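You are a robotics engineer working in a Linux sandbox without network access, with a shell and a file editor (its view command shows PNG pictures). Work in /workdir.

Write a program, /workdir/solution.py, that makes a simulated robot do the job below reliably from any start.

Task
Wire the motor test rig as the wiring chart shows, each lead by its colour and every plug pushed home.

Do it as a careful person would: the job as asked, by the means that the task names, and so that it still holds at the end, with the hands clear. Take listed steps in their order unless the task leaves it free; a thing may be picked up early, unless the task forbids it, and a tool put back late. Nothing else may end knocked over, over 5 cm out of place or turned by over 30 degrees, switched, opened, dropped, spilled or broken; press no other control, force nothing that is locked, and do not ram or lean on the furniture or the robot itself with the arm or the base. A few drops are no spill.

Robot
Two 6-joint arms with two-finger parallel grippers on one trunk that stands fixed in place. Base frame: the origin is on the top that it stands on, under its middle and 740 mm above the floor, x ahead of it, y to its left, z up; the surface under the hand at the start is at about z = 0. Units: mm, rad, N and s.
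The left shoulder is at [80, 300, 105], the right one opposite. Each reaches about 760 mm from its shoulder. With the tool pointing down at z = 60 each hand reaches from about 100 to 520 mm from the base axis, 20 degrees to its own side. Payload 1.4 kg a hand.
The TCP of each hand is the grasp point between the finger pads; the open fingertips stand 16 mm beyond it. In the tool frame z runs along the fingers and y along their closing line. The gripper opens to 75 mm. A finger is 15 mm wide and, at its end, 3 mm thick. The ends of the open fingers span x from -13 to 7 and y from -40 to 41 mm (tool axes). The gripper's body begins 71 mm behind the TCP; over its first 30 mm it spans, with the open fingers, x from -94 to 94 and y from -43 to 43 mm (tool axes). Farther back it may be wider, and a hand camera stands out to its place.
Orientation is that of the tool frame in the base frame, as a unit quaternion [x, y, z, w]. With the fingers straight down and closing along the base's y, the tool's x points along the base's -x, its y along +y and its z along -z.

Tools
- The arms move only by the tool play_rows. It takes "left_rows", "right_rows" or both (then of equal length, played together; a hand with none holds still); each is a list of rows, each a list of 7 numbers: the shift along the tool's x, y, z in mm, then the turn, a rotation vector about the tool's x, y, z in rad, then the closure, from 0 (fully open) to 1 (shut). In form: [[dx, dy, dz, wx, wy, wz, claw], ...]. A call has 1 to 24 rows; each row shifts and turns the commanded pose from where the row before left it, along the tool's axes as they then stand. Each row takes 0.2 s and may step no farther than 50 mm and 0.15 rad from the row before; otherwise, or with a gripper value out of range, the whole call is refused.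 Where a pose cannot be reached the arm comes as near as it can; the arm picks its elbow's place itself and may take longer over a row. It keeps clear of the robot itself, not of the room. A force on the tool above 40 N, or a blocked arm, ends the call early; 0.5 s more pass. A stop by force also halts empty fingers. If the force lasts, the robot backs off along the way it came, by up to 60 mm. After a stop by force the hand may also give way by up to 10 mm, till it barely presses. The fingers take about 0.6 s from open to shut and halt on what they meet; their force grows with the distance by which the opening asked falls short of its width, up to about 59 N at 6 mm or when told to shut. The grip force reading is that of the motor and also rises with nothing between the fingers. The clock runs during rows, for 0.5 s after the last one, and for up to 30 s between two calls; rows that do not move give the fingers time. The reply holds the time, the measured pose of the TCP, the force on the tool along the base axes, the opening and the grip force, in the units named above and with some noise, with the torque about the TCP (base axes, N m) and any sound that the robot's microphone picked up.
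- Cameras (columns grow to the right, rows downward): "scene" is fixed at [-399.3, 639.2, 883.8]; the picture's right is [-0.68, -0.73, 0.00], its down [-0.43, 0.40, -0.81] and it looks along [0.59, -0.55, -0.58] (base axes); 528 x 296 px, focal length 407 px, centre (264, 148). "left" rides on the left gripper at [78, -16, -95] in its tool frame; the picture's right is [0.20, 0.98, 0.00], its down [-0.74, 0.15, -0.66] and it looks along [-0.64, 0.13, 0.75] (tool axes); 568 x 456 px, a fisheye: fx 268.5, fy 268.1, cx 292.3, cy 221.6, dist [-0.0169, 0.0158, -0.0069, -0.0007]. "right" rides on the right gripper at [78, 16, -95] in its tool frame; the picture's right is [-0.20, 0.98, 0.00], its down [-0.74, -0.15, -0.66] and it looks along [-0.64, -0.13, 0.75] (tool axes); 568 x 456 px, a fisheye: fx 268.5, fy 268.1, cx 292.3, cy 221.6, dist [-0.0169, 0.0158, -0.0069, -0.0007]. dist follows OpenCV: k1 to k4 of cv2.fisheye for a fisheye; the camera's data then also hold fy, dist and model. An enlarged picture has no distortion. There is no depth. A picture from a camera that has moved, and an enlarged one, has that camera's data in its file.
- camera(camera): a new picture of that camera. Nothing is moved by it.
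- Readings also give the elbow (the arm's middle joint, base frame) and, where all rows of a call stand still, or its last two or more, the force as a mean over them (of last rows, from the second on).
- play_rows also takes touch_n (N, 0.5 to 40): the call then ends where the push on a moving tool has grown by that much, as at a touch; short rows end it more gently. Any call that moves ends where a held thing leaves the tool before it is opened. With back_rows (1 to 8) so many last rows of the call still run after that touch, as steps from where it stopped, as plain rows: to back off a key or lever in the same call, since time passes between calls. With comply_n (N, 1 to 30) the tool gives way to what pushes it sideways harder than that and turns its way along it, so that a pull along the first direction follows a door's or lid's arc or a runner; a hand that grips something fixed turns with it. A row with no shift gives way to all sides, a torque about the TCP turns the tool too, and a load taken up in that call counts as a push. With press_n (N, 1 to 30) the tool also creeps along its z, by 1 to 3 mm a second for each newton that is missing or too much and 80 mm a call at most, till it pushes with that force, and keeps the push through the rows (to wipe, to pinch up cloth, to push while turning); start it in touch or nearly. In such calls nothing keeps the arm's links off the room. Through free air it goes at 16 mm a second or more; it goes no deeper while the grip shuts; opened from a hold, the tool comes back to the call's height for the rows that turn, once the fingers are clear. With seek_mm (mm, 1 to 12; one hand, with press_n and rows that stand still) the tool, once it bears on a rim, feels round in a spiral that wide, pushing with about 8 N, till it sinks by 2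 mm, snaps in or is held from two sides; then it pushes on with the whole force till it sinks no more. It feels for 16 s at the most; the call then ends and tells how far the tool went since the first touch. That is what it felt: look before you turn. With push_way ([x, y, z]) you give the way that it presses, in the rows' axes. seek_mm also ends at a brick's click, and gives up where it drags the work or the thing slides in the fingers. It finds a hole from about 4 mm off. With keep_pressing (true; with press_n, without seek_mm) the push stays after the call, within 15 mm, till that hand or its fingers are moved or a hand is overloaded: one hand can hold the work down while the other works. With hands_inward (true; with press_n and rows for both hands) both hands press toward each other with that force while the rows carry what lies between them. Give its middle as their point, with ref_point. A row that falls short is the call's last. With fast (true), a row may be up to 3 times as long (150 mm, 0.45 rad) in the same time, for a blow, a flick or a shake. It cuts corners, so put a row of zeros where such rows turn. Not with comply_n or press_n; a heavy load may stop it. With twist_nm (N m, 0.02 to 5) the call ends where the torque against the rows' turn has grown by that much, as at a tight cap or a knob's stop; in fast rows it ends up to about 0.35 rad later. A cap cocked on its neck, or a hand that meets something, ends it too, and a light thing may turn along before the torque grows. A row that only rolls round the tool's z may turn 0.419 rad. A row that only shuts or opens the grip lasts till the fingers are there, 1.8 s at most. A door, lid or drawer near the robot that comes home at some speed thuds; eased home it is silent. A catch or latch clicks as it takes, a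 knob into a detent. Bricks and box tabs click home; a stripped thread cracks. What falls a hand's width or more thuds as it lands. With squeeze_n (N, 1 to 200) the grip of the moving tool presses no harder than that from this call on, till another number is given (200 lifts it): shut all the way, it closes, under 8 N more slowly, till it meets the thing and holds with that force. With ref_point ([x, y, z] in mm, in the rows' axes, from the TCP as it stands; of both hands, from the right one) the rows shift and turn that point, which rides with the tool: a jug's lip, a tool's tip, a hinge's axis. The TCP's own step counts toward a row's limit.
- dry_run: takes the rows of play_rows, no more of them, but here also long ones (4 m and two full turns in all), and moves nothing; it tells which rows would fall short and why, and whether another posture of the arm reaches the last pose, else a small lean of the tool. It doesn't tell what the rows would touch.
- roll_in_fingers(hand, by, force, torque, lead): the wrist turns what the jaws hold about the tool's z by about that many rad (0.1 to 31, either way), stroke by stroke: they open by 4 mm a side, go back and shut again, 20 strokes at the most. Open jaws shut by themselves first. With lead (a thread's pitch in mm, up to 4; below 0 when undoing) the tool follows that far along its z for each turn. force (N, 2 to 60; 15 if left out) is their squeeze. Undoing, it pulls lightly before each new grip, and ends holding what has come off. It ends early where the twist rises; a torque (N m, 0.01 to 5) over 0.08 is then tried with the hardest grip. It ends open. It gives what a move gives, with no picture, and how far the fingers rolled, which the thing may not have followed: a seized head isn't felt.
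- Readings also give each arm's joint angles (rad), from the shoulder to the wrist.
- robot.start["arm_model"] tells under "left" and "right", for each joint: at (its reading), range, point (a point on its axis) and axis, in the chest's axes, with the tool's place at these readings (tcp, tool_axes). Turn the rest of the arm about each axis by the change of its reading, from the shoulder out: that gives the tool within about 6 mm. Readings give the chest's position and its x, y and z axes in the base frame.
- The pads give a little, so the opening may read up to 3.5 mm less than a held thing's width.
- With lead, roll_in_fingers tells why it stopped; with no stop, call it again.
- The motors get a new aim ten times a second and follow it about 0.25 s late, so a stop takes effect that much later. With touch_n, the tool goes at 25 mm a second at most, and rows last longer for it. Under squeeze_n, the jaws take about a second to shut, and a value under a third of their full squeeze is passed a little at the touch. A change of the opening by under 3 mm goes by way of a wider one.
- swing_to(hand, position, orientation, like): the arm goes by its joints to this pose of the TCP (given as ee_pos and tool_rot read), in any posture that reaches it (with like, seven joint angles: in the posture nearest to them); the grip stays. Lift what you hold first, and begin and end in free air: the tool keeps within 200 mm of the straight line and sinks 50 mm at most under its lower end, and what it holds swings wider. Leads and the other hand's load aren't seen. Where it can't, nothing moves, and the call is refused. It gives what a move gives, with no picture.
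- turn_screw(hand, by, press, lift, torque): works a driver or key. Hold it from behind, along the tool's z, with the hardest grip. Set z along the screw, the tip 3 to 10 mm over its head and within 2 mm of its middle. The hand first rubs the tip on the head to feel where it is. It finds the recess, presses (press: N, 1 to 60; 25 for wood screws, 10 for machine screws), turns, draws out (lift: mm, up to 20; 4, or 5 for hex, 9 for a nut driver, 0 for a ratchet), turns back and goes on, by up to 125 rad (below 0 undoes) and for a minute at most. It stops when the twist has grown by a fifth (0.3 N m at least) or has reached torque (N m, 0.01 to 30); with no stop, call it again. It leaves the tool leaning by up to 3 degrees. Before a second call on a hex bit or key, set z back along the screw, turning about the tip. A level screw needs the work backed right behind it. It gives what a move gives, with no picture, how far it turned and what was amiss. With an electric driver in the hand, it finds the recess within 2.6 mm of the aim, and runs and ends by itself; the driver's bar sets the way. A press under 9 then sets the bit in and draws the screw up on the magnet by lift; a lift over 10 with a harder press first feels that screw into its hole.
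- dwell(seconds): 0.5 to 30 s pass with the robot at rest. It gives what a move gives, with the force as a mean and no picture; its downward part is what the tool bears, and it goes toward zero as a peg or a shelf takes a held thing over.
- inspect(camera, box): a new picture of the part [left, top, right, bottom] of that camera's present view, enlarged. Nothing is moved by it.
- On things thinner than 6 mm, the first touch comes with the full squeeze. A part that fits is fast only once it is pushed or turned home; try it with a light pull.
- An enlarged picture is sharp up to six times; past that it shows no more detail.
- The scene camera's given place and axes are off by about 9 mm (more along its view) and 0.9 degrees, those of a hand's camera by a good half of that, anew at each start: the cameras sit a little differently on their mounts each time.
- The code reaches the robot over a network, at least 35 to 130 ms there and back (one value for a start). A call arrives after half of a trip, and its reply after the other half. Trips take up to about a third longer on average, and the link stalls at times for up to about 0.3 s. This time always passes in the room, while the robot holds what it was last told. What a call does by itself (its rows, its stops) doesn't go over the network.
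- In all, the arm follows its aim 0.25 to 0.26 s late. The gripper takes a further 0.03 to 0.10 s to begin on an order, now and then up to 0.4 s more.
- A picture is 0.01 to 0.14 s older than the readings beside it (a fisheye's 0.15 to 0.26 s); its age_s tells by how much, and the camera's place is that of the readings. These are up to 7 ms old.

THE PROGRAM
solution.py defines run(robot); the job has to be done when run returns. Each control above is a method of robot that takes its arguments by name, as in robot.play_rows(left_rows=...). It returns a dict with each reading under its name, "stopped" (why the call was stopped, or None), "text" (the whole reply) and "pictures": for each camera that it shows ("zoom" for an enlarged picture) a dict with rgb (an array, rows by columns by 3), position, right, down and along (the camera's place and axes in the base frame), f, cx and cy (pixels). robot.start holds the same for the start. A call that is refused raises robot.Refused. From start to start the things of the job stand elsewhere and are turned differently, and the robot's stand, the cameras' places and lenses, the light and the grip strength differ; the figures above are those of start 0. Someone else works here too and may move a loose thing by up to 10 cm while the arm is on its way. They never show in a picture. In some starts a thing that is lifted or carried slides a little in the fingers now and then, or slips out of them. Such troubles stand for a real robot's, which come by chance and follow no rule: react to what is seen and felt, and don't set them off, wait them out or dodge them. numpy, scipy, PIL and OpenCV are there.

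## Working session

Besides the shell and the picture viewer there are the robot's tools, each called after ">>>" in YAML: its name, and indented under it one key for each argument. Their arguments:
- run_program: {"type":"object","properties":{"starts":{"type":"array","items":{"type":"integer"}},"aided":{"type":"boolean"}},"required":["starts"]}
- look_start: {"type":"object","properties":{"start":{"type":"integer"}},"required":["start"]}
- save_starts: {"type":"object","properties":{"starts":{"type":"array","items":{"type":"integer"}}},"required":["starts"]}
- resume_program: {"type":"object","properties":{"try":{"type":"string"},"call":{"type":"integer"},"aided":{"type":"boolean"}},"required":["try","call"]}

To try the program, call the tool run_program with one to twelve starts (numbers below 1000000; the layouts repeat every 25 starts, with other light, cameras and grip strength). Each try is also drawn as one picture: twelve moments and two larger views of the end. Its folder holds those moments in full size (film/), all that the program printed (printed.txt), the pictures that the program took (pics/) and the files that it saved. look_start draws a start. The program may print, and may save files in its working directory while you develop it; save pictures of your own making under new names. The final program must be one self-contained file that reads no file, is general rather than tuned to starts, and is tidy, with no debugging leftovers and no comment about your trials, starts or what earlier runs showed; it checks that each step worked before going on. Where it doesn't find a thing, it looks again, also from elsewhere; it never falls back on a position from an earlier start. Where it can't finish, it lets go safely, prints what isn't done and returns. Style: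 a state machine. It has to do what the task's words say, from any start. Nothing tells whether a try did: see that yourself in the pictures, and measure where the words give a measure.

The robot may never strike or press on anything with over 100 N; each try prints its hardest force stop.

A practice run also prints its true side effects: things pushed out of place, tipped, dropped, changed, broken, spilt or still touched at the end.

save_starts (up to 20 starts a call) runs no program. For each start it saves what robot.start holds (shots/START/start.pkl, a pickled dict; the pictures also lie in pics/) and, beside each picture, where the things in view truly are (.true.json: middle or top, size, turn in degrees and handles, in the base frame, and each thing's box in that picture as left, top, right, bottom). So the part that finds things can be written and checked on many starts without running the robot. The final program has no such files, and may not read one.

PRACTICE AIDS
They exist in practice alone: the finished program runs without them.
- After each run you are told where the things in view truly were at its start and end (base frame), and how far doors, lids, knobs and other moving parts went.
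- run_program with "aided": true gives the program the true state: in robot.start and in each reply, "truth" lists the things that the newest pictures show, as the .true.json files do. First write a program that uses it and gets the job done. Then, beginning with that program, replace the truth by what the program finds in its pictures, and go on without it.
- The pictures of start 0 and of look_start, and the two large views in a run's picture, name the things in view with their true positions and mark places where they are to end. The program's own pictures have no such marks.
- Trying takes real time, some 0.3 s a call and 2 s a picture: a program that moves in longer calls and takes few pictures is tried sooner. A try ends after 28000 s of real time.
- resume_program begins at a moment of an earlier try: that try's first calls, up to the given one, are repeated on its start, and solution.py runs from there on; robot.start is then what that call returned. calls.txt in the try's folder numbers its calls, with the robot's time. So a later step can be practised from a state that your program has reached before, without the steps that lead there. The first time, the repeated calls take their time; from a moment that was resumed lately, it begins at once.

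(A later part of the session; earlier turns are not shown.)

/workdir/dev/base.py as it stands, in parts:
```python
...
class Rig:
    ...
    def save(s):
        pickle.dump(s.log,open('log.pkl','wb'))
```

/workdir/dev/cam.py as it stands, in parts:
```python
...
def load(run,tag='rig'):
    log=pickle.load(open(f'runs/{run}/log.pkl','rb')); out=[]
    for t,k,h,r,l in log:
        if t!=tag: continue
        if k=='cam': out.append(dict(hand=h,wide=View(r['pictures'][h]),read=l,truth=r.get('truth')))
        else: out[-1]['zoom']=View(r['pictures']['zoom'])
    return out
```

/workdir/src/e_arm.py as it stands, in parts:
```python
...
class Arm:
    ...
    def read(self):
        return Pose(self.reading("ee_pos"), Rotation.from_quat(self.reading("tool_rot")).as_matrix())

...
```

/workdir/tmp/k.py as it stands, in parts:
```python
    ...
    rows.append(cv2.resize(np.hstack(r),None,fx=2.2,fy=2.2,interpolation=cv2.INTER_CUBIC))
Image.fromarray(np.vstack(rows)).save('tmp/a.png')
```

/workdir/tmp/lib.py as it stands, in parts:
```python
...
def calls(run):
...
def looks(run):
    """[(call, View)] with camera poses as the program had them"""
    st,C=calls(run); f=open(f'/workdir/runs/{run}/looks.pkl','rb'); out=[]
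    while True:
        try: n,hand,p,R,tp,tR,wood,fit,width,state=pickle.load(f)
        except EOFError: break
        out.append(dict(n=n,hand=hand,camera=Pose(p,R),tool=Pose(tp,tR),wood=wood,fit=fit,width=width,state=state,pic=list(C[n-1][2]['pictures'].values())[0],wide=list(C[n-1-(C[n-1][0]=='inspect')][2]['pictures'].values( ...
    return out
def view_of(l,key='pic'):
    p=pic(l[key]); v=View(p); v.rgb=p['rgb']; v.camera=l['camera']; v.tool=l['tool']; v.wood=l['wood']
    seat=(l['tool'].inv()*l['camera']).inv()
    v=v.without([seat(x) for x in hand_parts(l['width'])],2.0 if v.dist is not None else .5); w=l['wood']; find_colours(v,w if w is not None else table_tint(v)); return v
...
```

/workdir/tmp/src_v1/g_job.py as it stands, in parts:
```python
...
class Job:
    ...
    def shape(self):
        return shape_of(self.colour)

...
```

```bash
cd /workdir && for s in 0 1 2 3 5 7 9 10 11; do echo == $s; grep -E " over | (left|right) \[" runs/014_start$s/notes.txt | grep -v way | awk '{ if ($4=="over") { gsub(/[\[\],]/,""); if ($6<45||$7<45||$8<45) print } else print }' | cut -c1-150 | head -12; done
```

```text
== 0
10 10s r right [331, 274, 263, 140, 142] [436.86 245.9    0.01] [-4.79  4.68 -5.75] 
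23 25s l left [258, 166, 191, 193, 147] [459.07 255.41   0.03] [-8.08  1.12  5.05] 
717 1214s r over -503.11492924783124 60 47 26 
== 1
10 10s r right [335, 285, 267, 187, 191] [452.19 133.35  -0.03] [-1.45 -2.67  2.54] 
23 25s l left [203, 147, 158, 131, 144] [424.74 145.15   0.01] [ 0.78 -5.72 -2.22] 
604 939s l over -132.4595170005126 12 97 73 
617 958s l left [129, 69, 64, 98, 68] [426.25 146.86   0.01] [ 0.97 -6.19 -2.71] 
763 1178s r over -320 49 12 64 
== 2
10 10s r right [331, 301, 287, 199, 199] [453.75 136.48  -0.02] [-3.1  -1.47  8.9 ] 
23 25s l left [204, 125, 148, 117, 159] [451.54 148.09   0.03] [ 1.5  -1.68  0.6 ] 
544 1000s r over -505.2042506471645 96 104 36 
556 1013s r right [206, 143, 54, 87, 86] [444.93 146.22  -0.  ] [-2.9  -1.79  8.84] 
563 1021s r over -505.2042506471645 96 104 36 
575 1036s r right [164, 103, 70, 87, 81] [454.31 135.44  -0.02] [-3.17 -1.75  9.07] 
582 1044s r over -505.2042506471645 96 103 36 
594 1057s r right [220, 101, 51, 93, 79] [450.25 137.03  -0.02] [-2.87 -1.4   9.04] 
601 1065s r over -505.2042506471645 96 104 36 
== 3
10 10s r right [325, 276, 243, 131, 128] [426.01 255.46   0.03] [-5.97 -1.8   0.51] 
23 24s l left [269, 90, 220, 187, 215] [463.03 241.62   0.01] [  3.45   0.62 -10.74] 
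553 876s r over -297.2200095629124 72 73 41 
565 889s r right [225, 86, 70, 61, 64] [439.72 247.96  -0.  ] [-6.37 -1.68  0.12] 
610 950s r over -267.5012293262844 47 44 39 
== 5
10 9s r right [327, 277, 243, 132, 126] [450.79 241.87  -0.02] [ 0.05 -0.34 -3.29] 
23 23s l left [266, 186, 202, 192, 152] [448.11 248.82   0.02] [-0.54  2.69  6.94] 
679 1216s r over -601.2772258108641 36 32 34 
691 1231s r right [208, 58, 72, 49, 48] [423.41 258.17   0.03] [ 0.31 -0.33 -3.2 ] 
698 1241s r over -601.2772258108641 51 34 33 
710 1257s r right [208, 62, 75, 39, 48] [444.2  243.34  -0.01] [ 0.17 -0.19 -3.17] 
717 1267s r over -601.2772258108641 37 34 36 
729 1282s r right [208, 57, 75, 52, 54] [444.82 243.28  -0.02] [ 0.19  0.37 -2.99] 
736 1291s r over -601.2772258108641 35 35 34 
748 1306s r right [201, 57, 76, 49, 60] [451.66 239.33  -0.03] [ 0.39 -0.04 -3.23] 
755 1316s r over -601.2772258108641 42 36 34 
767 1331s r right [210, 54, 74, 63, 29] [435.12 249.15   0.  ] [ 0.31  0.01 -3.1 ] 
== 7
10 10s r right [334, 277, 267, 163, 177] [438.04 146.63  -0.01] [-4.46 -4.8   4.1 ] 
23 25s l left [213, 141, 155, 132, 165] [441.68 141.62   0.  ] [-1.43  1.99 -2.86] 
606 943s r over -496.9781967079528 96 109 37 
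618 958s r right [240, 145, 89, 77, 62] [445.61 139.8   -0.02] [-4.31 -5.53  3.94] 
625 968s r over -496.9781967079528 97 111 36 
637 985s r right [189, 140, 117, 76, 62] [445.41 140.24  -0.02] [-4.57 -5.23  4.07] 
644 995s r over -496.9781967079528 96 109 36 
656 1010s r right [213, 134, 99, 89, 48] [441.16 141.68  -0.01] [-4.13 -4.76  4.03] 
663 1020s r over -496.9781967079528 96 116 36 
675 1037s r right [234, 141, 92, 68, 36] [440.25 143.83  -0.01] [-4.35 -5.09  4.31] 
682 1048s r over -496.9781967079528 96 111 36 
694 1063s r right [241, 143, 87, 65, 42] [444.77 144.18  -0.02] [-4.93 -2.76  1.92] 
== 9
10 9s r right [286, 205, 240, 153, 141] [442.72 338.29  -0.01] [ 6.5  -0.52 -3.32] 
23 24s l left [295, 234, 244, 134, 169] [445.64 343.61   0.  ] [ 2.07  1.96 -3.95] 
561 838s r over -573.0333411295296 29 48 64 
573 854s r right [185, 66, 58, 41, 21] [426.12 348.06   0.01] [ 7.   -0.6  -3.04] 
580 865s r over -573.0333411295296 34 42 64 
592 884s r right [188, 67, 53, 28, 8] [431.36 343.28   0.  ] [ 6.43 -0.5  -3.04] 
599 893s r over -573.0333411295296 33 46 64 
611 907s r right [165, 64, 54, 29, 0] [454.01 330.41  -0.03] [ 5.87 -0.04 -3.25] 
618 916s r over -573.0333411295296 29 47 64 
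630 931s r right [186, 65, 55, 9, 6] [441.45 337.79  -0.01] [ 6.98 -0.77 -3.34] 
637 940s r over -573.0333411295296 25 46 64 
649 955s r right [188, 65, 51, 0, 8] [427.23 345.99   0.02] [ 6.75 -1.04 -3.04] 
== 10
10 9s r right [321, 275, 256, 168, 177] [446.04 139.86  -0.03] [-2.81 -2.51 -3.48] 
23 23s l left [202, 137, 163, 119, 137] [438.39 130.91  -0.02] [0.56 7.03 0.56] 
458 812s r over -511.05654311670594 121 141 42 
470 827s r right [244, 162, 95, 72, 77] [447.16 140.56  -0.03] [-2.64 -2.84 -3.57] 
477 837s r over -511.05654311670594 123 139 41 
489 852s r right [193, 167, 88, 74, 92] [446.98 138.22  -0.03] [-2.64 -2.81 -3.59] 
504 904s r over -106.44847843774517 59 44 116 
516 920s r right [219, 158, 96, 94, 94] [431.96 148.61   0.  ] [-2.47 -1.76 -3.68] 
525 931s r over -106.44847843774517 54 40 114 
537 951s r right [237, 170, 94, 92, 68] [450.21 136.67  -0.03] [-2.68 -2.86 -3.41] 
546 964s r over -106.44847843774517 58 43 117 
558 981s r right [239, 160, 96, 90, 71] [448.53 141.3   -0.03] [-2.93 -1.27 -2.64] 
== 11
10 9s r right [304, 223, 252, 149, 128] [417.42 310.76   0.04] [2.72 2.03 1.17] 
23 24s l left [260, 220, 245, 194, 136] [444.9  282.27  -0.01] [2.37 4.6  3.4 ] 
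673 1138s r over -620.0 34 107 55 
685 1151s r right [194, 91, 103, 67, 69] [412.   313.09   0.05] [2.94 2.19 1.06] 
692 1159s r over -620.0 32 109 51 
704 1173s r right [217, 83, 107, 67, 76] [432.42 299.1    0.01] [2.86 2.08 1.26] 
711 1181s r over -620.0 34 107 53 
723 1193s r right [202, 90, 114, 71, 73] [438.82 294.93  -0.01] [2.93 2.77 0.88] 
730 1201s r over -620.0 32 107 51 
742 1214s r right [230, 88, 109, 78, 73] [435.58 298.27   0.  ] [2.9  2.53 1.19] 
749 1222s r over -620.0 33 107 53 
761 1234s r right [201, 103, 124, 99, 73] [397.57 322.87   0.07] [3.34 1.67 1.34] 
```

```bash
cd /workdir && awk '$1>=195 && $1<=300' runs/014_start6/notes.txt | grep -v " seen " | cut -c1-230; python3 - <<'E'
exec(open('/workdir/tmp/lib.py').read())
st,C=calls('014_start6')
for i in range(234,250):
    n,kw,r=C[i]
    if n=='play_rows':
        h='left' if 'left_rows' in kw else 'right'
        print(i+1,h,np.round(kw[h+'_rows'][0],2),len(kw[h+'_rows']),np.round(r[h+'_ee_pos']),np.round(r[h+'_joint angles'],2),r['stopped'])
    else: print(i+1,n)
E
```

```text
198 325s r seated motor 1 [ 0.36 -0.19  0.05  8.16 -0.05 -0.11] 0.73 62 125 
198 325s r STATE look_again yellow motor 1 
198 325s r STATE overview yellow motor 1 
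204 332s r over -408.2099860112616 [183, 166, 165] 
204 332s r STATE choose yellow motor 1 
204 332s r options [('m 2', 'gre', array([ -32., -522.]), 0.3), ('m 3', 'blu', array([ -14., -395.]), 4.9), ('s -', 'bla', array([-79.,  -6.]), 5.6), ('cIN', 'ora', array([ -45., -288.]), 6.4), ('c +', 'red', array([ -43., -189.])
204 332s r   way green motor 2 right 8.0 True True 8.3 
204 332s r   way blue motor 3 left 17.4 False False 17.3 
204 332s r   way blue motor 3 right 6.0 True True 10.8 
204 332s r   way black supply - left 10.8 True True 16.7 
204 332s r   way orange controller IN left 1.0 True True 8.4 
204 332s r   way orange controller IN right 1.0 True True 7.4 
204 332s r STATE approach orange controller IN 
209 352s r hover [ -44.19 -287.32    6.01] 32 0 0.9 0.95 137 168 [1.32 0.28 0.03] 
209 352s r way 4.0 True True [-18.7    0.02  -4.7 ] 
209 352s r STATE grasp orange controller IN 
209 352s r past [  6.95 -10.98  -0.  ] out 30.8824181508636 
214 358s r low [ 0.96  0.13 -0.13] 0.95 59 114 err [ 1.47  1.52 -2.69] 
216 360s r shut err [ 0.31  0.04 -0.53] 10.9 
216 360s r STATE lift orange controller IN 
217 363s r STATE carry orange controller IN 
218 366s r STATE check_grip orange controller IN 
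220 366s r in hand [ 0.7  -0.07  0.96  0.01 -0.19  0.08] 0.5 10 10.9 
220 366s r in hand [ 1.1  -0.04  1.37  0.01 -1.75  0.3 ] 0.65 13 10.9 
220 366s r STATE line_up orange controller IN 
223 368s r miss [ 7.57 -0.58 -1.97] [ 0.08  0.1  -0.22] 
226 370s r miss [0.85 0.62 0.82] [ 0.08 -0.1  -0.32] 
227 371s r miss [-1.31 -1.01 -0.12] [-0.26  0.13  0.06] 
228 372s r miss [-0.26 -0.71  0.43] [ 0.1  -0.09  0.04] 
229 373s r miss [0.21 0.59 0.92] [ 0.21 -0.2   0.07] 
230 374s r STATE push orange controller IN 
231 376s r push 2 short 6.2 [ 6.18  0.3  -0.49  0.12  0.08 -0.07] [-3.9, -3.7, -1.5] False 
232 377s r push 4 short 4.2 [ 4.2   0.23 -0.6   0.22  0.21 -0.04] [-2.0, -0.4, -0.5] False 
233 378s r push 7 short 2.9 [ 2.94  0.71 -1.22  0.41  0.43  0.11] [-1.2, 2.8, 2.1] False 
234 380s r push 10 short 0.2 [ 0.29  1.25 -1.09  0.44  0.51  0.  ] [-11.8, -4.5, -2.8] False 
235 382s r push 13 short 0 [-4.14  1.83 -1.72  0.43  1.22  0.46] [-11.9, -4.7, -4.0] True 
236 383s r pushed [-5.22  2.48 -1.79  0.65  1.69  0.51] [-15.7, -3.6, -2.2] True 
237 387s r STATE release orange controller IN 
243 392s r seated controller IN [ -6.86   0.87  -0.51 -38.34  -0.19   0.08] 0.67 42 13 STOP stopped in row 2 (right hand): the force on the tool passed its limit at 286 N (the readin
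243 392s r STATE look_again orange controller IN STOP stopped in row 2 (right hand): the force on the tool passed its limit at 286 N (the readin
243 392s r STATE overview orange controller IN STOP stopped in row 2 (right hand): the force on the tool passed its limit at 286 N (the readin
256 407s l over -201.3344922607009 [163, 101, 153] 
256 407s l STATE choose orange controller IN 
256 407s l options [('c +', 'red', array([ -43., -190.]), 0.8), ('s -', 'bla', array([-78.,  -6.]), 2.3), ('m 2', 'gre', array([ -32., -522.]), 3.6), ('c -', 'bla', array([-91., -66.]), 4.8), ('m 3', 'blu', array([ -16., -393.]), 
256 407s l   way red controller + left 0.2 True True 1.1 
256 407s l   way red controller + right 0.2 True True 2.1 
256 407s l STATE approach red controller + 
263 416s l hover [ -42.04 -189.65    5.59] -13 -1 0.85 0.94 151 178 [0.97 0.19 0.09] 
263 416s l way 1.9 True True [-19.75   0.    -4.7 ] 
263 416s l STATE grasp red controller + 
263 416s l past [ 2.99 12.65  0.  ] out 0 
264 418s l STATE let_go red controller + STOP stopped in row 6 (left hand): the force on the tool passed its limit at 57 N (the readings
265 420s l STATE look_again red controller + 
265 420s l STATE overview red controller + 
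274 428s l over -200.10621073467146 [188, 119, 132] 
274 428s l STATE choose red controller + 
274 428s l options [('s -', 'bla', array([-79.,  -6.]), 2.4), ('c +', 'red', array([ -42., -190.]), 2.4), ('m 2', 'gre', array([ -32., -522.]), 3.6), ('c -', 'bla', array([-90., -64.]), 4.9), ('m 3', 'blu', array([ -13., -396.]), 
274 428s l   way black supply - left 10.3 True True 12.4 
274 428s l   way red controller + left 0.1 True True 2.5 
274 428s l   way red controller + right 0.1 True True 3.5 
274 428s l STATE approach red controller + 
281 441s l hover [ -42.69 -189.32    5.54] -13 0 0.97 0.92 131 171 [-0.31  0.29  0.02] 
281 441s l way 5.2 True True [-19.81   0.    -4.68] 
281 441s l STATE grasp red controller + 
281 441s l past [1.58 6.82 0.  ] out 38.51746371525722 
282 444s l STATE let_go red controller + STOP stopped in row 5 (left hand): the force on the tool passed its limit at 64 N (the readings
283 445s l STATE look_again red controller + 
283 445s l STATE overview red controller + 
293 454s l over -201.75799865800553 [178, 118, 137] 
293 454s l STATE choose red controller + 
293 454s l options [('s -', 'bla', array([-78.,  -5.]), 2.4), ('m 2', 'gre', array([ -32., -522.]), 3.6), ('c +', 'red', array([ -42., -189.]), 3.9), ('c -', 'bla', array([-90., -64.]), 4.9), ('m 3', 'blu', array([ -12., -397.]), 
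293 454s l   way black supply - left 9.2 True True 11.6 
293 454s l   way green motor 2 right 8.0 True True 12.6 
293 454s l   way red controller + left 0.1 True True 4.0 
293 454s l   way red controller + right 0.1 True True 5.0 
293 454s l STATE approach red controller + 
300 473s l hover [ -42.56 -189.36    5.55] -13 0 0.97 0.94 137 172 [-0.1   0.05  0.03] 
300 473s l way 4.0 True True [-19.8   0.   -4.7] 
300 473s l STATE grasp red controller + 
300 473s l past [ 2.9  12.67  0.  ] out 34.46976417908129 
235 right [-3.44  0.75  0.69 -0.   -0.01  0.01  1.  ] 5 [417.  39.  68.] [0.83 0.55 0.   1.4  0.7  1.94 0.77] None
236 right [-3.24  0.74  0.57 -0.   -0.01  0.01  1.  ] 5 [418.  39.  68.] [0.83 0.55 0.   1.41 0.7  1.95 0.77] None
237 right [ 3.55 -1.06 -1.13  0.    0.02 -0.01  1.  ] 15 [414.  41.  67.] [0.83 0.54 0.   1.42 0.7  1.93 0.77] None
238 right [0.   0.   0.   0.   0.   0.   0.75] 3 [416.  43.  69.] [0.83 0.55 0.   1.41 0.7  1.94 0.77] None
239 right [  0.09   1.23 -10.51  -0.    -0.     0.     0.75] 3 [399.  44.  93.] [0.86 0.5  0.   1.38 0.78 1.96 0.8 ] None
240 right [-6.96  0.09 -6.4   0.    0.11 -0.    0.75] 5 [433.  64. 135.] [0.74 0.92 0.   0.45 1.38 1.65 0.74] None
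241 right [ 12.12 -12.31  -5.05   0.06   0.1   -0.01   0.75] 3 [444.  98. 136.] [0.76 1.08 0.   0.18 1.41 1.64 0.87] stopped in row 2 (right hand): the force on the tool passed its limit at 286 N (the readings are from after the stop); the commanded pose is now the measured one
242 camera
243 inspect
244 right [ 24.46   0.63 -15.83   0.04   0.02  -0.03   0.75] 6 [422.  96. 102.] [0.79 1.21 0.   0.01 1.56 1.64 0.9 ] None
245 right [ 24.58   2.36 -23.23   0.03   0.    -0.03   0.75] 5 [424.  99. 107.] [0.79 1.2  0.   0.01 1.55 1.64 0.9 ] None
246 right [  3.2  -33.77  -6.2    0.01  -0.     0.03   0.75] 16 [424.  99. 107.] [0.79 1.2  0.   0.01 1.55 1.64 0.9 ] None
247 left [  1.67 -30.03   6.95   0.03  -0.02   0.09   1.  ] 8 [318. 219. 139.] [ 0.31 -0.19  0.    1.94  1.01  1.59  0.04] None
248 left [-12.04 -32.33   5.31  -0.02   0.04  -0.05   1.  ] 6 [326. 156. 139.] [0.51 0.   0.   1.76 1.09 1.68 0.32] None
249 left [ -8.   -26.28   2.54  -0.02   0.04  -0.04   1.  ] 5 [326. 156. 139.] [0.51 0.   0.   1.76 1.09 1.68 0.32] None
250 camera
```

```bash
cd /workdir && cat > dev/att.py <<'E'
# one line per attempt
import sys,re
for run in sys.argv[1:]:
    print('==',run); cur=None
    def flush():
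        global cur
        if cur: print(cur['head'],cur.get('hover',''),cur.get('way',''),cur.get('past',''),' '.join(cur['st']),cur.get('res',''),cur.get('stop',''))
        cur=None
    for l in open(f'/workdir/runs/{run}/notes.txt'):
        w=l.split()
        if len(w)<4 or not w[0].isdigit(): continue
        if w[3]=='EXC': print('EXC',w[0])
        if w[3]=='STATE':
            if w[4]=='approach':
                flush(); j=''.join(x[0] if k==0 else x for k,x in enumerate(l.split('STOP')[0].split()[6:])); cur=dict(head=f"{w[0]:>4} {w[2]} {w[5][:3]} {j:4}",st=[])
            elif w[4] in('look_again','choose'): flush()
            elif w[4] in('search','inspect','survey'): flush(); print('    ',w[0],w[4]) if int(w[0])>30 else 0
            elif cur and w[4] not in('grasp','lift','carry','check_grip','line_up'): cur['st'].append(w[4])
        if not cur: continue
        if 'STOP' in l and 'stop' not in cur: cur['stop']='STOP@'+w[0]+' '+l.split('STOP')[1].split(':')[1][-28:].strip()[:40]
        num=[float(x) for x in re.findall(r'-?\d+\.?\d*(?:e-?\d+)?',' '.join(w[4:]).split('STOP')[0])]
        if w[3]=='hover': cur['hover']=f"({num[0]:.0f},{num[1]:.0f},{num[2]:.0f}) h{num[3]:.0f} s{num[4]:.0f} {num[6]:.1f}"
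        if w[3]=='way': cur['way']=f"w{num[0]:.0f}{'' if w[5]=='True' else 'cable'}{'' if w[6]=='True' else '*'}@{num[1]:.0f}"
        if w[3]=='past' and num[3]>0: cur['past']=f"out{num[3]:.0f}"
        if w[3]=='shut': cur['st'].append(f"W{num[3]:.1f}")
        if w[3]=='spot': cur['st'].append(f"->({num[1]:.0f},{num[2]:.0f})")
        if w[3]=='in' and num[6]<0.5: cur['st'].append('nofit')
        if w[3]=='seated': num=num[-9:]; cur['res']=f"gap{num[0]:.1f} {num[6]:.1f}"
    flush()
E
python3 dev/att.py 014_start0 014_start1 014_start2 014_start3 014_start5
```

```text
== 014_start0
  51 r ora N    (-88,-266,6) h14 s0 0.9 w4*@-19 out31 W10.9 set_down ->(-130,-360) let_go  
  85 l red c+   (-38,-168,6) h-18 s-1 0.9 w4@-20 out36 W9.9 push release gap3.6 0.5 
 133 l bla s-   (-100,35,5) h25 s0 0.8 w1@-20  W9.9 push release gap1.1 0.6 
 173 l red s+   (-11,-106,6) h-4 s0 0.9 w5@-20 out39 W9.9 push release gap2.9 0.7 
 215 l blu cB   (-77,-351,6) h-22 s-1 0.9 w2@-20 out38 W9.9 push release gap-0.1 1.0 
 274 r yel cA   (-79,-602,7) h-6 s-2 0.9 w6@-20 out37 W9.9 push release gap2.4 0.7 
 321 r yel m1   (-112,-635,6) h-67 s-1 0.9 w0@-20  W9.9 push release gap0.2 0.8 
 358 r gre m2   (-61,-519,6) h21 s-1 0.9 w2@-20 out35 W9.9 set_down ->(-105,-600) let_go  
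 394 r blu m3   (-25,-424,6) h15 s0 0.9 w16cable*@-70 out89 W1.2 set_down ->(-55,-660) put_back let_go  
 420 r gre cC   (-95,-477,6) h22 s0 0.8 w9@-20 out38 W10.0 push let_go  STOP@458 s limit at 47 N (the readin
 466 r ora tOUT (-118,-221,6) h26 s0 0.8 w2@-19 out29 W10.9 set_down ->(-130,-260) let_go  
 494 r ora tOUT (-132,-265,6) h-1 s0 0.8 w1@-19 out28 W10.9 set_down ->(-55,-130) let_go  
 528 l ora tOUT (-57,-131,6) h1 s-1 0.9 w8@-19 out31 W10.7 push release gap-0.6 0.9 
 576 r gre m2   (-90,-604,6) h-48 s-1 0.9 w8@-20  W9.9 push release gap0.3 0.7 
 626 l bla c-   (-78,50,4) h66 s-21 0.8 w0@-18  W10.4 push release gap4.0 0.7 
 675 r ora cIN  (-77,-353,6) h-78 s1 0.9 w7@-19  W10.9 push release gap-0.8 0.9 
     717 survey
     721 survey
     726 survey
     731 survey
     736 survey
     741 survey
== 014_start1
  47 r gre cC   (-85,-478,6) h9 s-1 0.9 w1@-20 out38 W9.9 push release gap0.3 1.0 
  86 r blu m3   (-76,-414,6) h22 s-1 0.9 w3@-20 out38 W9.9 push release gap0.2 0.7 
 124 r blu cB   (-101,-356,6) h58 s-1 0.9 w4@-20 out39 W9.9 push release gap0.2 1.0 
 164 r red s+   (-57,-83,6) h18 s0 0.9 w5@-20 out38 W9.9 push release gap5.6 0.3 
 224 r yel cA   (-13,-549,7) h-14 s-5 0.9 w2@-19  W9.9 push release gap2.6 0.6 
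 261 r bla s-   (-84,15,6) h-8 s-1 0.7 w1@-20 out17 W9.9 set_down ->(-80,-20) let_go  
 294 r bla s-   (-84,-22,6) h-5 s-9 0.8 w0@-19  W9.9 set_down ->(-105,40) let_go  
 337 r ora N    (-53,-295,6) h-39 s0 0.9 w6*@-4  W10.9 set_down ->(-55,-330) let_go  
 367 r yel m1   (-12,-612,6) h-7 s0 0.9 w3@-20 out38 W9.9 push release gap0.2 0.7 
 406 r gre m2   (-62,-548,6) h-62 s-1 0.9 w1@-20 out37 W9.9 push release gap-0.4 0.6 
 443 r ora N    (-17,-244,6) h2 s0 0.9 w2*@-19 out32 W10.9 set_down ->(-55,-170) let_go  
 467 r ora cIN  (-62,-320,8) h-32 s-4 0.9 w3@-11  W10.9 nofit nofit set_down ->(-55,-220) let_go  
 499 l red c+   (-92,-138,6) h-72 s-1 0.9 w2@-20 out35 W10.4 push release gap-3.3 0.1 
 543 l ora tOUT (-59,-169,8) h2 s-2 0.9 w7@-12  W10.7 push push push release gap-0.6 0.9 
     604 survey
 625 l ora cIN  (-30,-230,9) h-19 s-5 0.5 w3@-18  W10.9 push push release gap-1.8 0.1 
 678 l bla s-   (-107,43,6) h0 s-1 0.8 w4@-20 out38 W9.9 push release gap0.8 0.6 
 715 l bla c-   (-39,-62,5) h12 s0 0.9 w2@-20  W9.9 push release gap-3.2 0.4 
     751 search
     763 survey
     767 survey
     772 survey
     777 survey
     782 survey
     787 survey
== 014_start2
  47 r ora N    (-94,-294,6) h18 s-1 0.8 w5*@-12  W11.0 set_down ->(-130,-360) let_go  
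  71 r gre cC   (-70,-473,6) h-12 s-1 0.9 w4@-20 out36 W9.9 push release gap0.2 1.0 
 108 r blu N    (-47,-418,6) h-13 s0 0.9 w1*@-20 out37 W9.9 set_down ->(-55,-490) let_go  
 132 r blu cB   (-38,-361,6) h-6 s0 0.9 w0@-20  W9.9 push release gap-0.0 1.0 
 171 r red c+   (-40,-204,6) h-6 s0 0.9 w0@-20  W9.9 push release gap2.7 0.6 
 210 r red s+   (-33,-142,6) h8 s0 0.9 w1@-20  W9.9 push release gap0.6 0.5 
 254 l bla s-   (-86,29,6) h-7 s-1 0.8 w2@-20 out35 W9.9 push release gap0.2 0.6 
 294 l ora tOUT (-108,-251,8) h13 s-1 0.9 w2@-19  W10.8 push release gap-0.8 0.8 
 351 l ora cIN  (-136,-301,6) h-78 s0 0.9 w4@-19 out31 W10.8 push release gap-0.7 1.0 
 393 l bla c-   (-35,-30,5) h30 s0 0.8 w6@-20 out39 W9.9 set_down ->(-105,10) let_go  
 427 l bla c-   (-175,-31,6) h-158 s0 0.3     
 439 l bla c-   (-173,-30,6) h-158 s-1 0.3     
 461 r yel cA   (-50,-591,6) h15 s-1 0.9 w2@-20 out38 W9.9 push release gap2.1 0.7 
 507 r yel m1   (-64,-615,6) h-55 s-1 0.9 w0@-20  W9.9 push release gap0.1 0.7 
     544 survey
     563 survey
     582 survey
     601 survey
     605 survey
     610 survey
== 014_start3
  51 r yel m1   (-134,-627,8) h-10 s-1 0.9 w5@-20 out39 W10.0 push release gap0.0 0.8 
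  92 r gre m2   (-55,-433,6) h2 s-1 0.9 w1@-20 out35 W10.0 push release gap0.4 0.6 
 141 r red c+   (-82,-167,6) h3 s-1 0.9 w1@-20  W10.0 push release gap2.9 0.6 
 181 l bla s-   (-18,-47,6) h5 s0 0.9 w4@-20  W10.0 push release gap1.2 0.6 
 221 l red s+   (-83,-104,6) h35 s0 0.9 w3@-20 out37 W10.0 push release gap3.0 0.6 
 261 l bla N    (-14,-107,5) h3 s0 0.7 w4*@-20  W10.0 set_down ->(-55,-170) let_go  
 288 l ora tOUT (-92,-242,6) h-10 s0 0.9 w4@-19 out31 W11.1 set_down ->(-55,-120) let_go  
 316 l ora tOUT (-60,-114,6) h25 s0 0.9 w2@-19 out31 W10.8 push release gap-0.8 1.0 
 360 l blu N    (-21,-237,6) h-2 s0 0.9 w4*@-20 out39 W10.0 set_down ->(-80,-190) let_go  
 387 l ora cIN  (-124,-291,6) h-74 s0 0.9 w5@-19 out31 W10.8 push release gap-0.8 0.9 
 432 l blu N    (-24,-298,6) h-15 s0 0.9 w4*@-20 out40 W10.0 set_down ->(-55,-340) let_go  
 463 r yel cA   (-29,-540,6) h-7 s-1 0.9 w3@-20 out36 W10.0 push push release gap2.5 0.7 
 514 r bla c-   (-53,-176,6) h-21 s-1 0.8 w1@-20 out11 W10.0 push release gap2.5 0.9 
     553 survey
 572 r gre cC   (-77,-384,6) h64 s-1 0.9 w4@-20 out39 W10.0 push release gap0.4 1.0 
     610 survey
     614 survey
     619 survey
     624 survey
     629 survey
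== 014_start5
  51 r gre cC   (-64,-488,6) h10 s-1 0.9 w1@-20  W9.8 push release gap0.1 0.9 
  97 l red c+   (-110,-194,6) h-20 s-1 0.9 w1@-20 out37 W9.8 push release gap3.7 0.5 
 141 l red s+   (-87,-130,6) h20 s0 0.9 w1@-20  W9.8 push release gap3.1 0.6 
 182 l ora tOUT (-58,-248,9) h-31 s-2 0.9 w9@-19 out29 W10.8 set_down ->(-55,-130) let_go  
 209 l ora cIN  (-84,-301,6) h-44 s0 0.9 w6@-19 out32 W10.9 push release gap-0.7 0.9 
 248 l ora tOUT (-48,-128,6) h22 s-1 0.8 w7@-19 out30 W10.8 nofit set_down ->(-55,-100) let_go  
 275 l ora tOUT (-53,-95,9) h24 s-4 0.9 w4@-18  W10.8 set_down ->(-80,-130) let_go  
 302 l bla s-   (-147,-76,6) h-36 s-1 0.8 w2@-20 out33 W9.8 push release gap0.8 0.6 
 346 l bla c-   (-54,14,5) h9 s0 0.9 w2@-20  W9.8 push release gap0.1 0.9 
 398 r ora tOUT (-69,-122,6) h27 s0 0.8 w4@-19 out30 W0.0 let_go  
 421 r ora tOUT (-85,-100,6) h50 s-1 0.8 w8@-19 out31 W11.2 set_down ->(-55,-150) let_go  
 451 r ora tOUT (-56,-146,6) h3 s-1 0.7 w4@-16  W0.0 let_go  
 476 r ora tOUT (-54,-151,6) h0 s-1 0.7 w4@-19 out31 W0.0 let_go  
 507 r yel cA   (-84,-594,7) h4 s-1 0.9 w7@-20 out39 W9.8 push release gap2.5 0.7 
 551 r gre m2   (-51,-554,6) h-27 s0 0.9 w2@-20 out37 W9.8 push release gap0.4 0.6 
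 592 r blu m3   (-46,-394,6) h7 s0 0.9 w2@-20 out35 W9.8 push release gap0.2 0.7 
 639 r blu cB   (-48,-381,6) h50 s-1 0.9 w1@-20 out39 W9.8 push release gap0.0 1.0 
     679 survey
     698 survey
     717 survey
     736 survey
     755 survey
     774 survey
```

```bash
cd /workdir && python3 dev/att.py 014_start7 014_start8 014_start9 014_start10 014_start11; python3 - <<'E'
import pickle,numpy as np
st=pickle.load(open('/workdir/shots/0/start.pkl','rb')); print(np.round(st['arm_model']['left']['range'],2), np.round(st['arm_model']['left']['point']))
E
```

```text
== 014_start7
  47 r gre m2   (-20,-510,6) h-2 s0 0.9 w1@-20  W9.9 push release gap0.2 0.6 
  88 r gre cC   (-18,-448,6) h18 s0 0.9 w7@-17 out36 W9.9 push release gap0.2 0.9 
 125 r red c+   (-77,-155,6) h33 s0 0.9 w2@-20 out37 W9.9 push release gap2.8 0.6 
 163 r bla s-   (-51,-3,5) h19 s0 0.9 w3@-20 out39 W9.9 push release gap0.9 0.6 
 210 r red s+   (-110,-103,6) h42 s-1 0.9 w3@-20 out39 W9.9 push release gap-0.8 0.5 
 256 r ora tOUT (-98,-241,8) h0 s-2 0.9 w3@-19 out30 W10.8 set_down ->(-80,-140) let_go  
 283 r ora cIN  (-105,-294,10) h-45 s0 0.8 w4@-19  W11.0 nofit set_down ->(-55,-190) let_go  
 310 r blu cB   (-18,-315,6) h-20 s0 0.9 w6@-20 out39 W9.9 push release gap0.2 1.0 
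 351 r ora cIN  (-54,-189,5) h5 s-8 0.8 w3@-18 out30 W10.8 nofit nofit set_down ->(-130,-270) let_go  
 378 r bla c-   (-31,-59,5) h23 s0 0.9 w1@-20  W9.9 push release gap2.6 0.9 
 419 r ora tOUT (-91,-193,6) h-6 s0 0.9 w3@-19 out29 W10.8 nofit set_down ->(-80,-130) let_go  
 446 r ora tOUT (-82,-131,6) h0 s-1 0.8 w6@-19 out28 W10.8 nofit nofit set_down ->(-55,-100) let_go  
 473 r ora cIN  (-127,-275,6) h-57 s0 0.9 w2@-19 out30 W10.8 push release gap-0.7 1.0 
 514 l ora tOUT (-61,-104,6) h19 s-1 0.9 w7@-19 out31 W10.8 set_down ->(-55,-150) let_go  
 544 r ora tOUT (-54,-145,6) h7 s-1 0.7 w2@-16 out28 W11.0 set_down ->(-55,-110) let_go  
 573 r ora tOUT (-53,-105,8) h14 s-3 0.9 w5@-11  W10.8 nofit set_down ->(-55,-140) let_go  
     606 survey
     625 survey
     644 survey
     663 survey
     682 survey
     694 survey
== 014_start8
  51 r gre cC   (-120,-441,6) h-16 s-3 0.9 w2@-20  W9.9 push release gap0.1 0.9 
  91 r blu m3   (-24,-386,6) h12 s0 0.9 w6@-17 out35 W9.9 push release gap0.2 0.7 
 136 r ora tOUT (-51,-226,6) h-1 s1 0.9 w1@-19  W10.9 set_down ->(-55,-170) let_go  
 165 r ora cIN  (-72,-260,6) h-20 s0 0.8 w3@-19 out30 W10.9 push release gap-0.7 0.9 
 203 r red c+   (-113,-152,6) h-25 s-1 0.9 w0@-20  W9.9 push release gap2.6 0.6 
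 252 r ora tOUT (-35,-153,6) h12 s0 0.9 w4@-19 out28 W10.9 set_down ->(-55,-130) let_go  
 281 r ora tOUT (-54,-123,6) h29 s0 0.7 w4@-19 out31 W10.9 set_down ->(-55,-170) let_go  
 310 r ora tOUT (-41,-155,6) h15 s0 0.7 w5@-19 out30 W10.9 set_down ->(-55,-130) let_go  
 339 r ora tOUT (-55,-125,6) h26 s0 0.7 w4@-19 out31 W10.9 push release gap-0.6 1.1 
 388 l bla c-   (-68,-52,5) h-11 s0 0.8 w4@-20  W9.9 push release gap-0.5 0.7 
 437 r blu cB   (-59,-354,6) h57 s-1 0.9 w3@-20 out37 W9.9 push release gap0.1 1.0 
== 014_start9
  45 r gre cC   (-92,-452,6) h8 s-1 0.9 w1@-20 out38 W9.9 push release gap0.4 1.0 
  88 r blu m3   (-37,-414,6) h1 s0 0.9 w1@-20  W9.9 push release gap0.2 0.8 
 127 r blu cB   (-51,-364,6) h55 s0 0.9 w4@-20 out38 W9.9 push release gap0.1 1.0 
 170 l ora tOUT (-68,-239,6) h8 s0 0.9 w5@-19 out31 W11.0 set_down ->(-55,-190) let_go  
 197 l ora cIN  (-84,-270,8) h-23 s-3 0.9 w4@-11  W10.8 set_down ->(-105,-220) let_go  
 224 l red c+   (-47,-148,6) h14 s0 0.9 w1@-20  W9.9 push release gap2.7 0.7 
 264 l ora cIN  (-102,-247,10) h-20 s3 0.8 w7@-19 out31 W11.0 push release gap-1.0 1.1 
 301 l bla c-   (-58,-46,5) h0 s0 0.8 w4@-20  W9.9 push release gap3.0 0.9 
 339 l bla s-   (-73,-11,6) h65 s0 0.8 w2@-20  W9.9 push release gap1.1 0.6 
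 377 l red s+   (-62,-87,6) h42 s0 0.9 w1@-20  W9.9 set_down ->(-130,-10) let_go  
 404 l red s+   (-121,13,6) h42 s-1 0.9 w1@-20  W9.9 set_down ->(-55,0) let_go  
 431 l red s+   (-48,8,6) h12 s0 0.9 w4@-17 out33 W9.9 push release gap3.3 0.5 
 471 l ora tOUT (-110,-149,5) h108 s-26 0.9 w9@-17 out26 W10.8 push release gap-1.1 1.0 
 520 r yel cA   (-53,-548,6) h-1 s0 0.9 w5@-20 out38 W9.9 push release gap2.8 0.6 
     561 survey
     580 survey
     599 survey
     618 survey
     637 survey
     656 survey
== 014_start10
  47 r gre cC   (-56,-439,6) h-15 s-1 0.9 w1@-20  W9.9 push release gap0.2 1.0 
  84 r blu cB   (-93,-331,6) h-1 s-1 0.9 w0@-20  W9.9 push release gap0.2 1.0 
 131 r bla s-   (-108,-23,6) h-14 s-1 0.8 w1@-20  W0.0 let_go  
 156 r red s+   (-35,-94,6) h8 s0 0.9 w3@-20 out38 W9.9 push release gap8.3 0.3 
 209 r red N    (-26,-157,6) h-18 s0 0.9 w2*@-20 out37 W9.9 set_down ->(-80,-180) let_go  
 233 r ora tOUT (-58,-225,6) h-5 s0 0.9 w4@-19 out29 W11.0 set_down ->(-55,-130) let_go  
 260 r ora cIN  (-77,-266,6) h-35 s0 0.9 w4@-19 out31 W10.8 push release gap-0.5 1.0 
 298 r ora tOUT (-53,-125,6) h25 s0 0.9 w5@-19 out27 W11.0 nofit nofit set_down ->(-55,-100) let_go  
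 327 r bla s-   (-117,-49,6) h-25 s-1 0.8 w0@-20  W9.9 push release gap0.2 0.7 
 373 r bla c-   (-121,-82,6) h-2 s0 0.8 w0@-20  W9.9 push release gap2.4 0.9 
 419 r red c+   (-81,-195,6) h-46 s0 0.9 w0@-20  W9.9 push release gap2.4 0.7 
     458 survey
     477 survey
     504 survey
     525 survey
     546 survey
     558 survey
== 014_start11
  47 r gre cC   (-35,-467,6) h-12 s-1 0.9 w0@-20  W9.9 push release gap0.2 1.0 
  97 l red c+   (-115,-166,6) h33 s-1 0.9 w1@-20  W9.9 push release gap3.5 0.6 
 136 l red s+   (-147,-115,6) h33 s-1 0.9 w3@-20 out37 W9.9 push release gap3.1 0.6 
 176 l bla s-   (-22,-34,5) h10 s0 0.9 w4@-20 out39 W10.0 set_down ->(-55,-70) let_go  
 203 l ora tOUT (-30,-238,8) h-10 s-5 0.9 w8@-18 out30 W10.8 nofit nofit set_down ->(-55,-140) let_go  
 230 l bla c-   (-12,-93,5) h9 s0 0.8 w3@-20  W9.9 push release gap3.3 0.9 
 273 l bla s-   (-16,-47,5) h39 s0 0.8 w2@-20 out37 W9.9 push release gap0.9 0.6 
 315 l blu cB   (-81,-351,6) h-11 s-1 0.9 w1@-20  W9.9 push release gap-0.5 1.0 
 362 r yel cA   (-107,-564,6) h23 s-1 0.8 w2@-17  W9.9 set_down ->(-55,-370) let_go  
 389 r yel cA   (-56,-367,7) h10 s-8 0.9 w2@-19  W9.9 set_down ->(-105,-340) let_go  
 416 r yel cA   (-104,-337,8) h23 s-6 0.9 w4@-19  W9.9 set_down ->(-55,-370) let_go  
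 450 r gre m2   (-47,-527,6) h-11 s0 0.9 w0@-20  W9.9 push release gap0.3 0.6 
 487 r yel cA   (-54,-369,6) h5 s-6 0.9 w0@-19  W9.9 set_down ->(-55,-340) let_go  
 520 r yel m1   (-97,-595,6) h-56 s-1 0.9 w3@-20 out40 W9.9 push release gap0.3 0.7 
 561 r yel cA   (-60,-338,7) h33 s-8 0.9 w2@-19  W9.9 set_down ->(-130,-330) let_go  
 588 r blu m3   (-29,-436,6) h7 s0 0.9 w13cable*@-41 out56 W4.5 set_down ->(-55,-510) let_go  
 613 r yel cA   (-133,-342,8) h54 s-7 0.9 w3@-19  W9.9 set_down ->(-80,-370) let_go  
 646 r blu m3   (-51,-519,6) h-9 s-1 0.9 w2@-20 out36 W9.9 set_down ->(-80,-650) let_go  
     673 survey
     692 survey
     711 survey
     730 survey
     749 survey
     768 survey
[[-2.58  3.02]
 [-1.54  2.06]
 [ 0.    0.  ]
 [ 0.03  3.05]
 [-1.54  1.54]
 [ 0.03  3.11]
 [-2.06  2.06]] [[ 60. 300. -41.]
 [ 80. 300.   0.]
 [ 80. 300.   0.]
 [191. 300. 239.]
 [442. 298. 267.]
 [481. 298. 193.]
 [442. 298. 158.]]
```

```bash
cd /workdir && for s in 0 1 2 3 5 7 8 9 10 11; do grep -B4 "STATE set_down" runs/014_start$s/notes.txt | awk -v s=$s '/in hand/{h=h" | "$0} /STATE (lift|carry|check_grip|push)/{p=$5} /STATE set_down/{ if ($7!="None") print s,$1,$3,$6,$7,$8,"after",p,h; h=""; p=""}' | sed -E 's/[0-9]+ [0-9]+s [lr] in hand//g; s/ +/ /g'; done
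```

```text
0 375 r green motor 2 after check_grip | [ 0.68 -0.09 0.97 -0.01 -0.04 -0.38] 0.9 9 9.9 | [ 1.02 0.03 1.09 0.01 -0.54 -0.12] 0.9 9 9.9 
0 408 r blue motor 3 after lift 
0 483 r orange tester OUT after check_grip | [ 0.36 -0.08 0.32 0.02 0.02 0.05] 0.55 11 10.9 | [ 0.49 -0.09 0.83 -0. -1.38 0.25] 0.85 11 10.9 
0 511 r orange tester OUT after check_grip | [ 0.3 -0.13 0.31 0.04 0.16 0.17] 0.55 11 10.9 | [ 0.14 -0.11 0.9 0.02 -1.06 0.31] 0.79 11 10.9 
1 281 r black supply - after check_grip | [ 0.6 0.31 0.95 -0.04 0.84 0.01] 0.69 9 9.9 | [ 4.12 0.38 0.38 0.01 0.43 -0.05] 0.77 10 9.9 
1 312 r black supply - after check_grip | [ 0.18 -0.13 0.39 0.02 1.95 0.31] 0.77 10 9.9 | [-0.18 -0.07 0.46 0.02 2.45 0.03] 0.85 11 9.9 
1 483 r orange controller IN after check_grip | [ 0.16 0.09 0.2 0.05 0.91 -0.23] 0.44 8 10.9 | [ 0.68 0.08 0.43 0.02 0.01 -0.22] 0.44 8 10.9 
2 414 l black controller - after check_grip | [ 0.09 -0.83 -0.9 -0.06 -0.38 0.35] 0.57 8 9.9 | [ 3.53 -0.33 -1.92 -0.01 -0.03 0.07] 0.6 9 9.9 
3 305 l orange tester OUT after check_grip | [ 0.69 0.06 0.74 -0.02 1.02 0.32] 0.5 8 10.8 | [ 1.32 -0.11 1.99 0.24 -2.84 -0.45] 0.55 11 10.8 
5 198 l orange tester OUT after check_grip | [ 0.34 -0.12 0.32 -0.07 0.96 0.3 ] 0.71 5 10.8 | [ 2.64 -0.15 0.77 0.02 -2.31 0.23] 0.78 7 10.8 
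5 264 l orange tester OUT after check_grip | [ 0.55 -0.13 0.35 0.02 0.75 0.34] 0.45 9 10.8 | [ 2.16 -0. 0.91 0.04 -2.46 0.05] 0.82 9 10.8 
5 291 l orange tester OUT after check_grip | [ 0.08 -0.17 -0.06 -0.02 -1.41 0.42] 0.54 7 10.8 | [ 3.19 -0.13 -0.27 0.04 -3.61 0.18] 0.69 9 10.8 
5 440 r orange tester OUT after check_grip | [ 0.13 -0.17 0.17 -0.05 1.34 0.35] 1.0 7 11.0 | [-0.59 -0.15 0.28 -0.04 1.88 0.24] 0.67 6 11.0 
7 272 r orange tester OUT after check_grip | [ 0.43 0. 0.28 -0.03 0.41 -0.16] 0.53 9 10.8 | [ 1.6 -0.08 1.12 -0.03 -3.09 0.12] 0.92 11 10.8 
7 299 r orange controller IN after check_grip | [ 1. 0.07 0.93 0.12 5.11 -0.06] 0.36 4 11.0 | [ 2.4 0.14 1.22 0.02 3.05 -0.21] 0.83 5 11.0 
7 367 r orange controller IN after check_grip | [ 0.31 -0.1 0.46 0.04 2.39 0.13] 0.29 4 10.8 | [ 0.1 -0.07 0.47 -0.01 2.61 0.11] 0.27 4 10.8 
7 435 r orange tester OUT after check_grip | [ 0.16 -0.12 0.19 0.01 0.01 0.18] 0.45 9 10.8 | [-0.79 -0.05 2.19 -0.03 -3.64 0.27] 0.55 11 10.8 
7 462 r orange tester OUT after check_grip | [ 0.38 -0.04 0.32 -0. 1.26 0.01] 0.41 7 10.8 | [ 0.76 -0.08 0.49 -0.03 0.42 0.11] 0.41 7 10.8 
7 530 l orange tester OUT after check_grip | [ 1.36 -0.03 2. 0.14 0.33 0.1 ] 0.73 11 10.8 | [ 0.89 -0.16 3.53 0.39 -24.79 -0.28] 1.03 36 10.8 
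7 560 r orange tester OUT after check_grip | [ 1.04 -0.08 1.05 -0.1 2.44 0.07] 0.58 11 10.8 | [ 1.87 -0.13 0.87 -0.12 1.97 0.17] 0.58 11 10.8 
7 589 r orange tester OUT after check_grip | [ 0.23 -0.06 0.35 0.03 1.81 0.06] 0.67 6 10.8 | [ 0.15 -0.03 0.38 -0.01 2. 0.05] 0.33 5 10.8 
8 152 r orange tester OUT after check_grip | [ 0.18 -0.23 0.26 -0.04 0.55 0.18] 0.55 11 10.9 | [-0.15 -0.19 0.72 -0.06 -0.16 0.23] 0.5 10 10.9 
8 268 r orange tester OUT after check_grip | [ 0.19 -0.06 0.2 -0.01 0.69 0.03] 0.6 9 10.9 | [ 0.33 -0.06 0.16 -0.02 0.64 0.05] 0.6 9 10.9 
8 297 r orange tester OUT after check_grip | [ 0.32 -0.05 0.35 0.12 1.16 -0.03] 0.73 11 10.9 | [ 0.56 -0.06 0.3 0.11 1.07 -0.01] 0.73 11 10.9 
8 326 r orange tester OUT after check_grip | [-0.38 -0.25 -0.27 -0.01 -0.45 0.4 ] 0.61 11 10.9 | [-1.26 -0.19 -0.07 0. -0.01 0.26] 0.61 11 10.9 
9 186 l orange tester OUT after check_grip | [ 0.7 -0.04 0.82 0.08 0.55 0.16] 0.65 11 11.0 | [ 1.43 0.02 0.69 -0.01 -0.03 0.08] 0.65 11 11.0 
9 213 l orange controller IN after check_grip | [ 0.4 -0.21 -0.01 -0.02 -0.35 0.45] 0.5 10 10.8 | [-1.22 0.04 -5.36 0. 13.36 0.06] 0.53 9 10.8 
9 393 l red supply + after check_grip | [ 0.31 -0.03 0.32 0. 0.84 -0.04] 0.58 11 9.9 | [ 1.1 -0.05 -0.34 -0.01 1.72 0.01] 0.5 8 9.9 
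9 420 l red supply + after check_grip | [ 0.28 -0.15 0.24 0.02 0.76 0.09] 0.5 8 9.9 | [-2.87 0.16 -3.23 0.05 10.5 -0.13] 0.79 11 9.9 
10 249 r orange tester OUT after check_grip | [ 0.47 -0.02 0.38 0.07 0.63 0.02] 0.5 10 10.8 | [ 0.94 -0.03 0.85 0.05 -1.09 0.16] 0.55 11 10.8 
10 314 r orange tester OUT after check_grip | [ 0.51 -0.01 0.41 -0.01 2.24 0.06] 0.41 7 11.0 | [ 0.78 -0.01 0.26 -0.04 2.34 0.06] 0.41 7 11.0 
11 192 l black supply - after check_grip | [0.36 0.02 0.49 0.08 0.94 0.49] 1.0 11 10.0 | [ 0.19 0.04 0.56 0.08 -0.3 -0.01] 1.0 10 10.0 
11 219 l orange tester OUT after check_grip | [-0.17 -0.19 -0.54 -0.12 0.13 0.24] 0.41 7 10.8 | [ 3.71 -0.28 -1.5 0.1 -0.7 0.12] 0.47 9 10.8 
11 378 r yellow controller A after check_grip | [ 0.27 0.15 0.29 -0.02 -0.18 -0.11] 0.73 11 9.9 | [ 1.25 0.09 0.08 -0.02 -0.49 -0.07] 0.79 11 9.9 
11 405 r yellow controller A after check_grip | [ 0.16 0.22 -0.02 0.04 0.39 -0.03] 0.64 9 9.9 | [ 1.48 0.13 -0.22 0.02 0.02 0.07] 0.64 9 9.9 
11 433 r yellow controller A after check_grip | [ 0.2 0.27 0.03 -0.05 0.08 -0. ] 0.54 7 9.9 | [ 2.01 0.16 -0.35 -0.06 -0.37 0.14] 0.6 9 9.9 
11 503 r yellow controller A after check_grip | [ 0.13 0.28 -0.25 0.01 0.44 -0.06] 0.64 9 9.9 | [ 1.8 0.12 -0.58 -0. 0.02 -0.04] 0.67 10 9.9 
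11 577 r yellow controller A after check_grip | [ 0.13 0.24 -0.2 0.05 0.62 0.04] 0.71 10 9.9 | [ 1.41 0.14 -0.4 0.02 0.33 0.1 ] 0.71 10 9.9 
11 602 r blue motor 3 after lift 
11 629 r yellow controller A after check_grip | [ 0.1 0.21 -0.11 0.03 0.26 -0.15] 0.62 8 9.9 | [ 2.49 0.23 -0.57 -0.04 -0.08 0.18] 0.62 8 9.9 
11 662 r blue motor 3 after check_grip | [ 0.07 0.06 -0.12 0.01 2.03 0.33] 0.73 11 9.9 | [-0.06 -0.04 -0.33 0.01 2.66 0.05] 0.73 11 9.9 
```

```bash
cd /workdir && cat > tmp/h.py <<'E'
exec(open('/workdir/tmp/lib.py').read())
ims=[]
for a in sys.argv[1:]:
    run,n=a.split(':'); L=looks('014_start'+run if '_' not in run else run); l=[l for l in L if l['n']<=int(n)][-1]; v=view_of(l)
    im=v.rgb.copy(); 
    for m,col in [(v.clear,(0,255,255))]+[(m,(255,0,255)) for m in v.masks.values()]:
        cv2.drawContours(im,cv2.findContours((m>.5).astype(np.uint8),cv2.RETR_LIST,cv2.CHAIN_APPROX_NONE)[0],-1,col,1)
    im=cv2.resize(np.ascontiguousarray(im[::-1,::-1]),(400,400*im.shape[0]//im.shape[1]),interpolation=cv2.INTER_AREA); cv2.putText(im,a,(3,14),0,.5,(255,255,0)); ims.append(im)
h=max(i.shape[0] for i in ims); W=np.zeros((h*((len(ims)+3)//4),1600,3),np.uint8)
for k,i in enumerate(ims): W[k//4*h:k//4*h+i.shape[0],k%4*400:k%4*400+400]=i
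Image.fromarray(W).save('tmp/a.png')
E
python3 tmp/h.py 0:375 0:483 1:281 1:483 7:299 7:367 9:393 11:378 9:213 7:530 5:198 0:110
```

```text
(no output)
```

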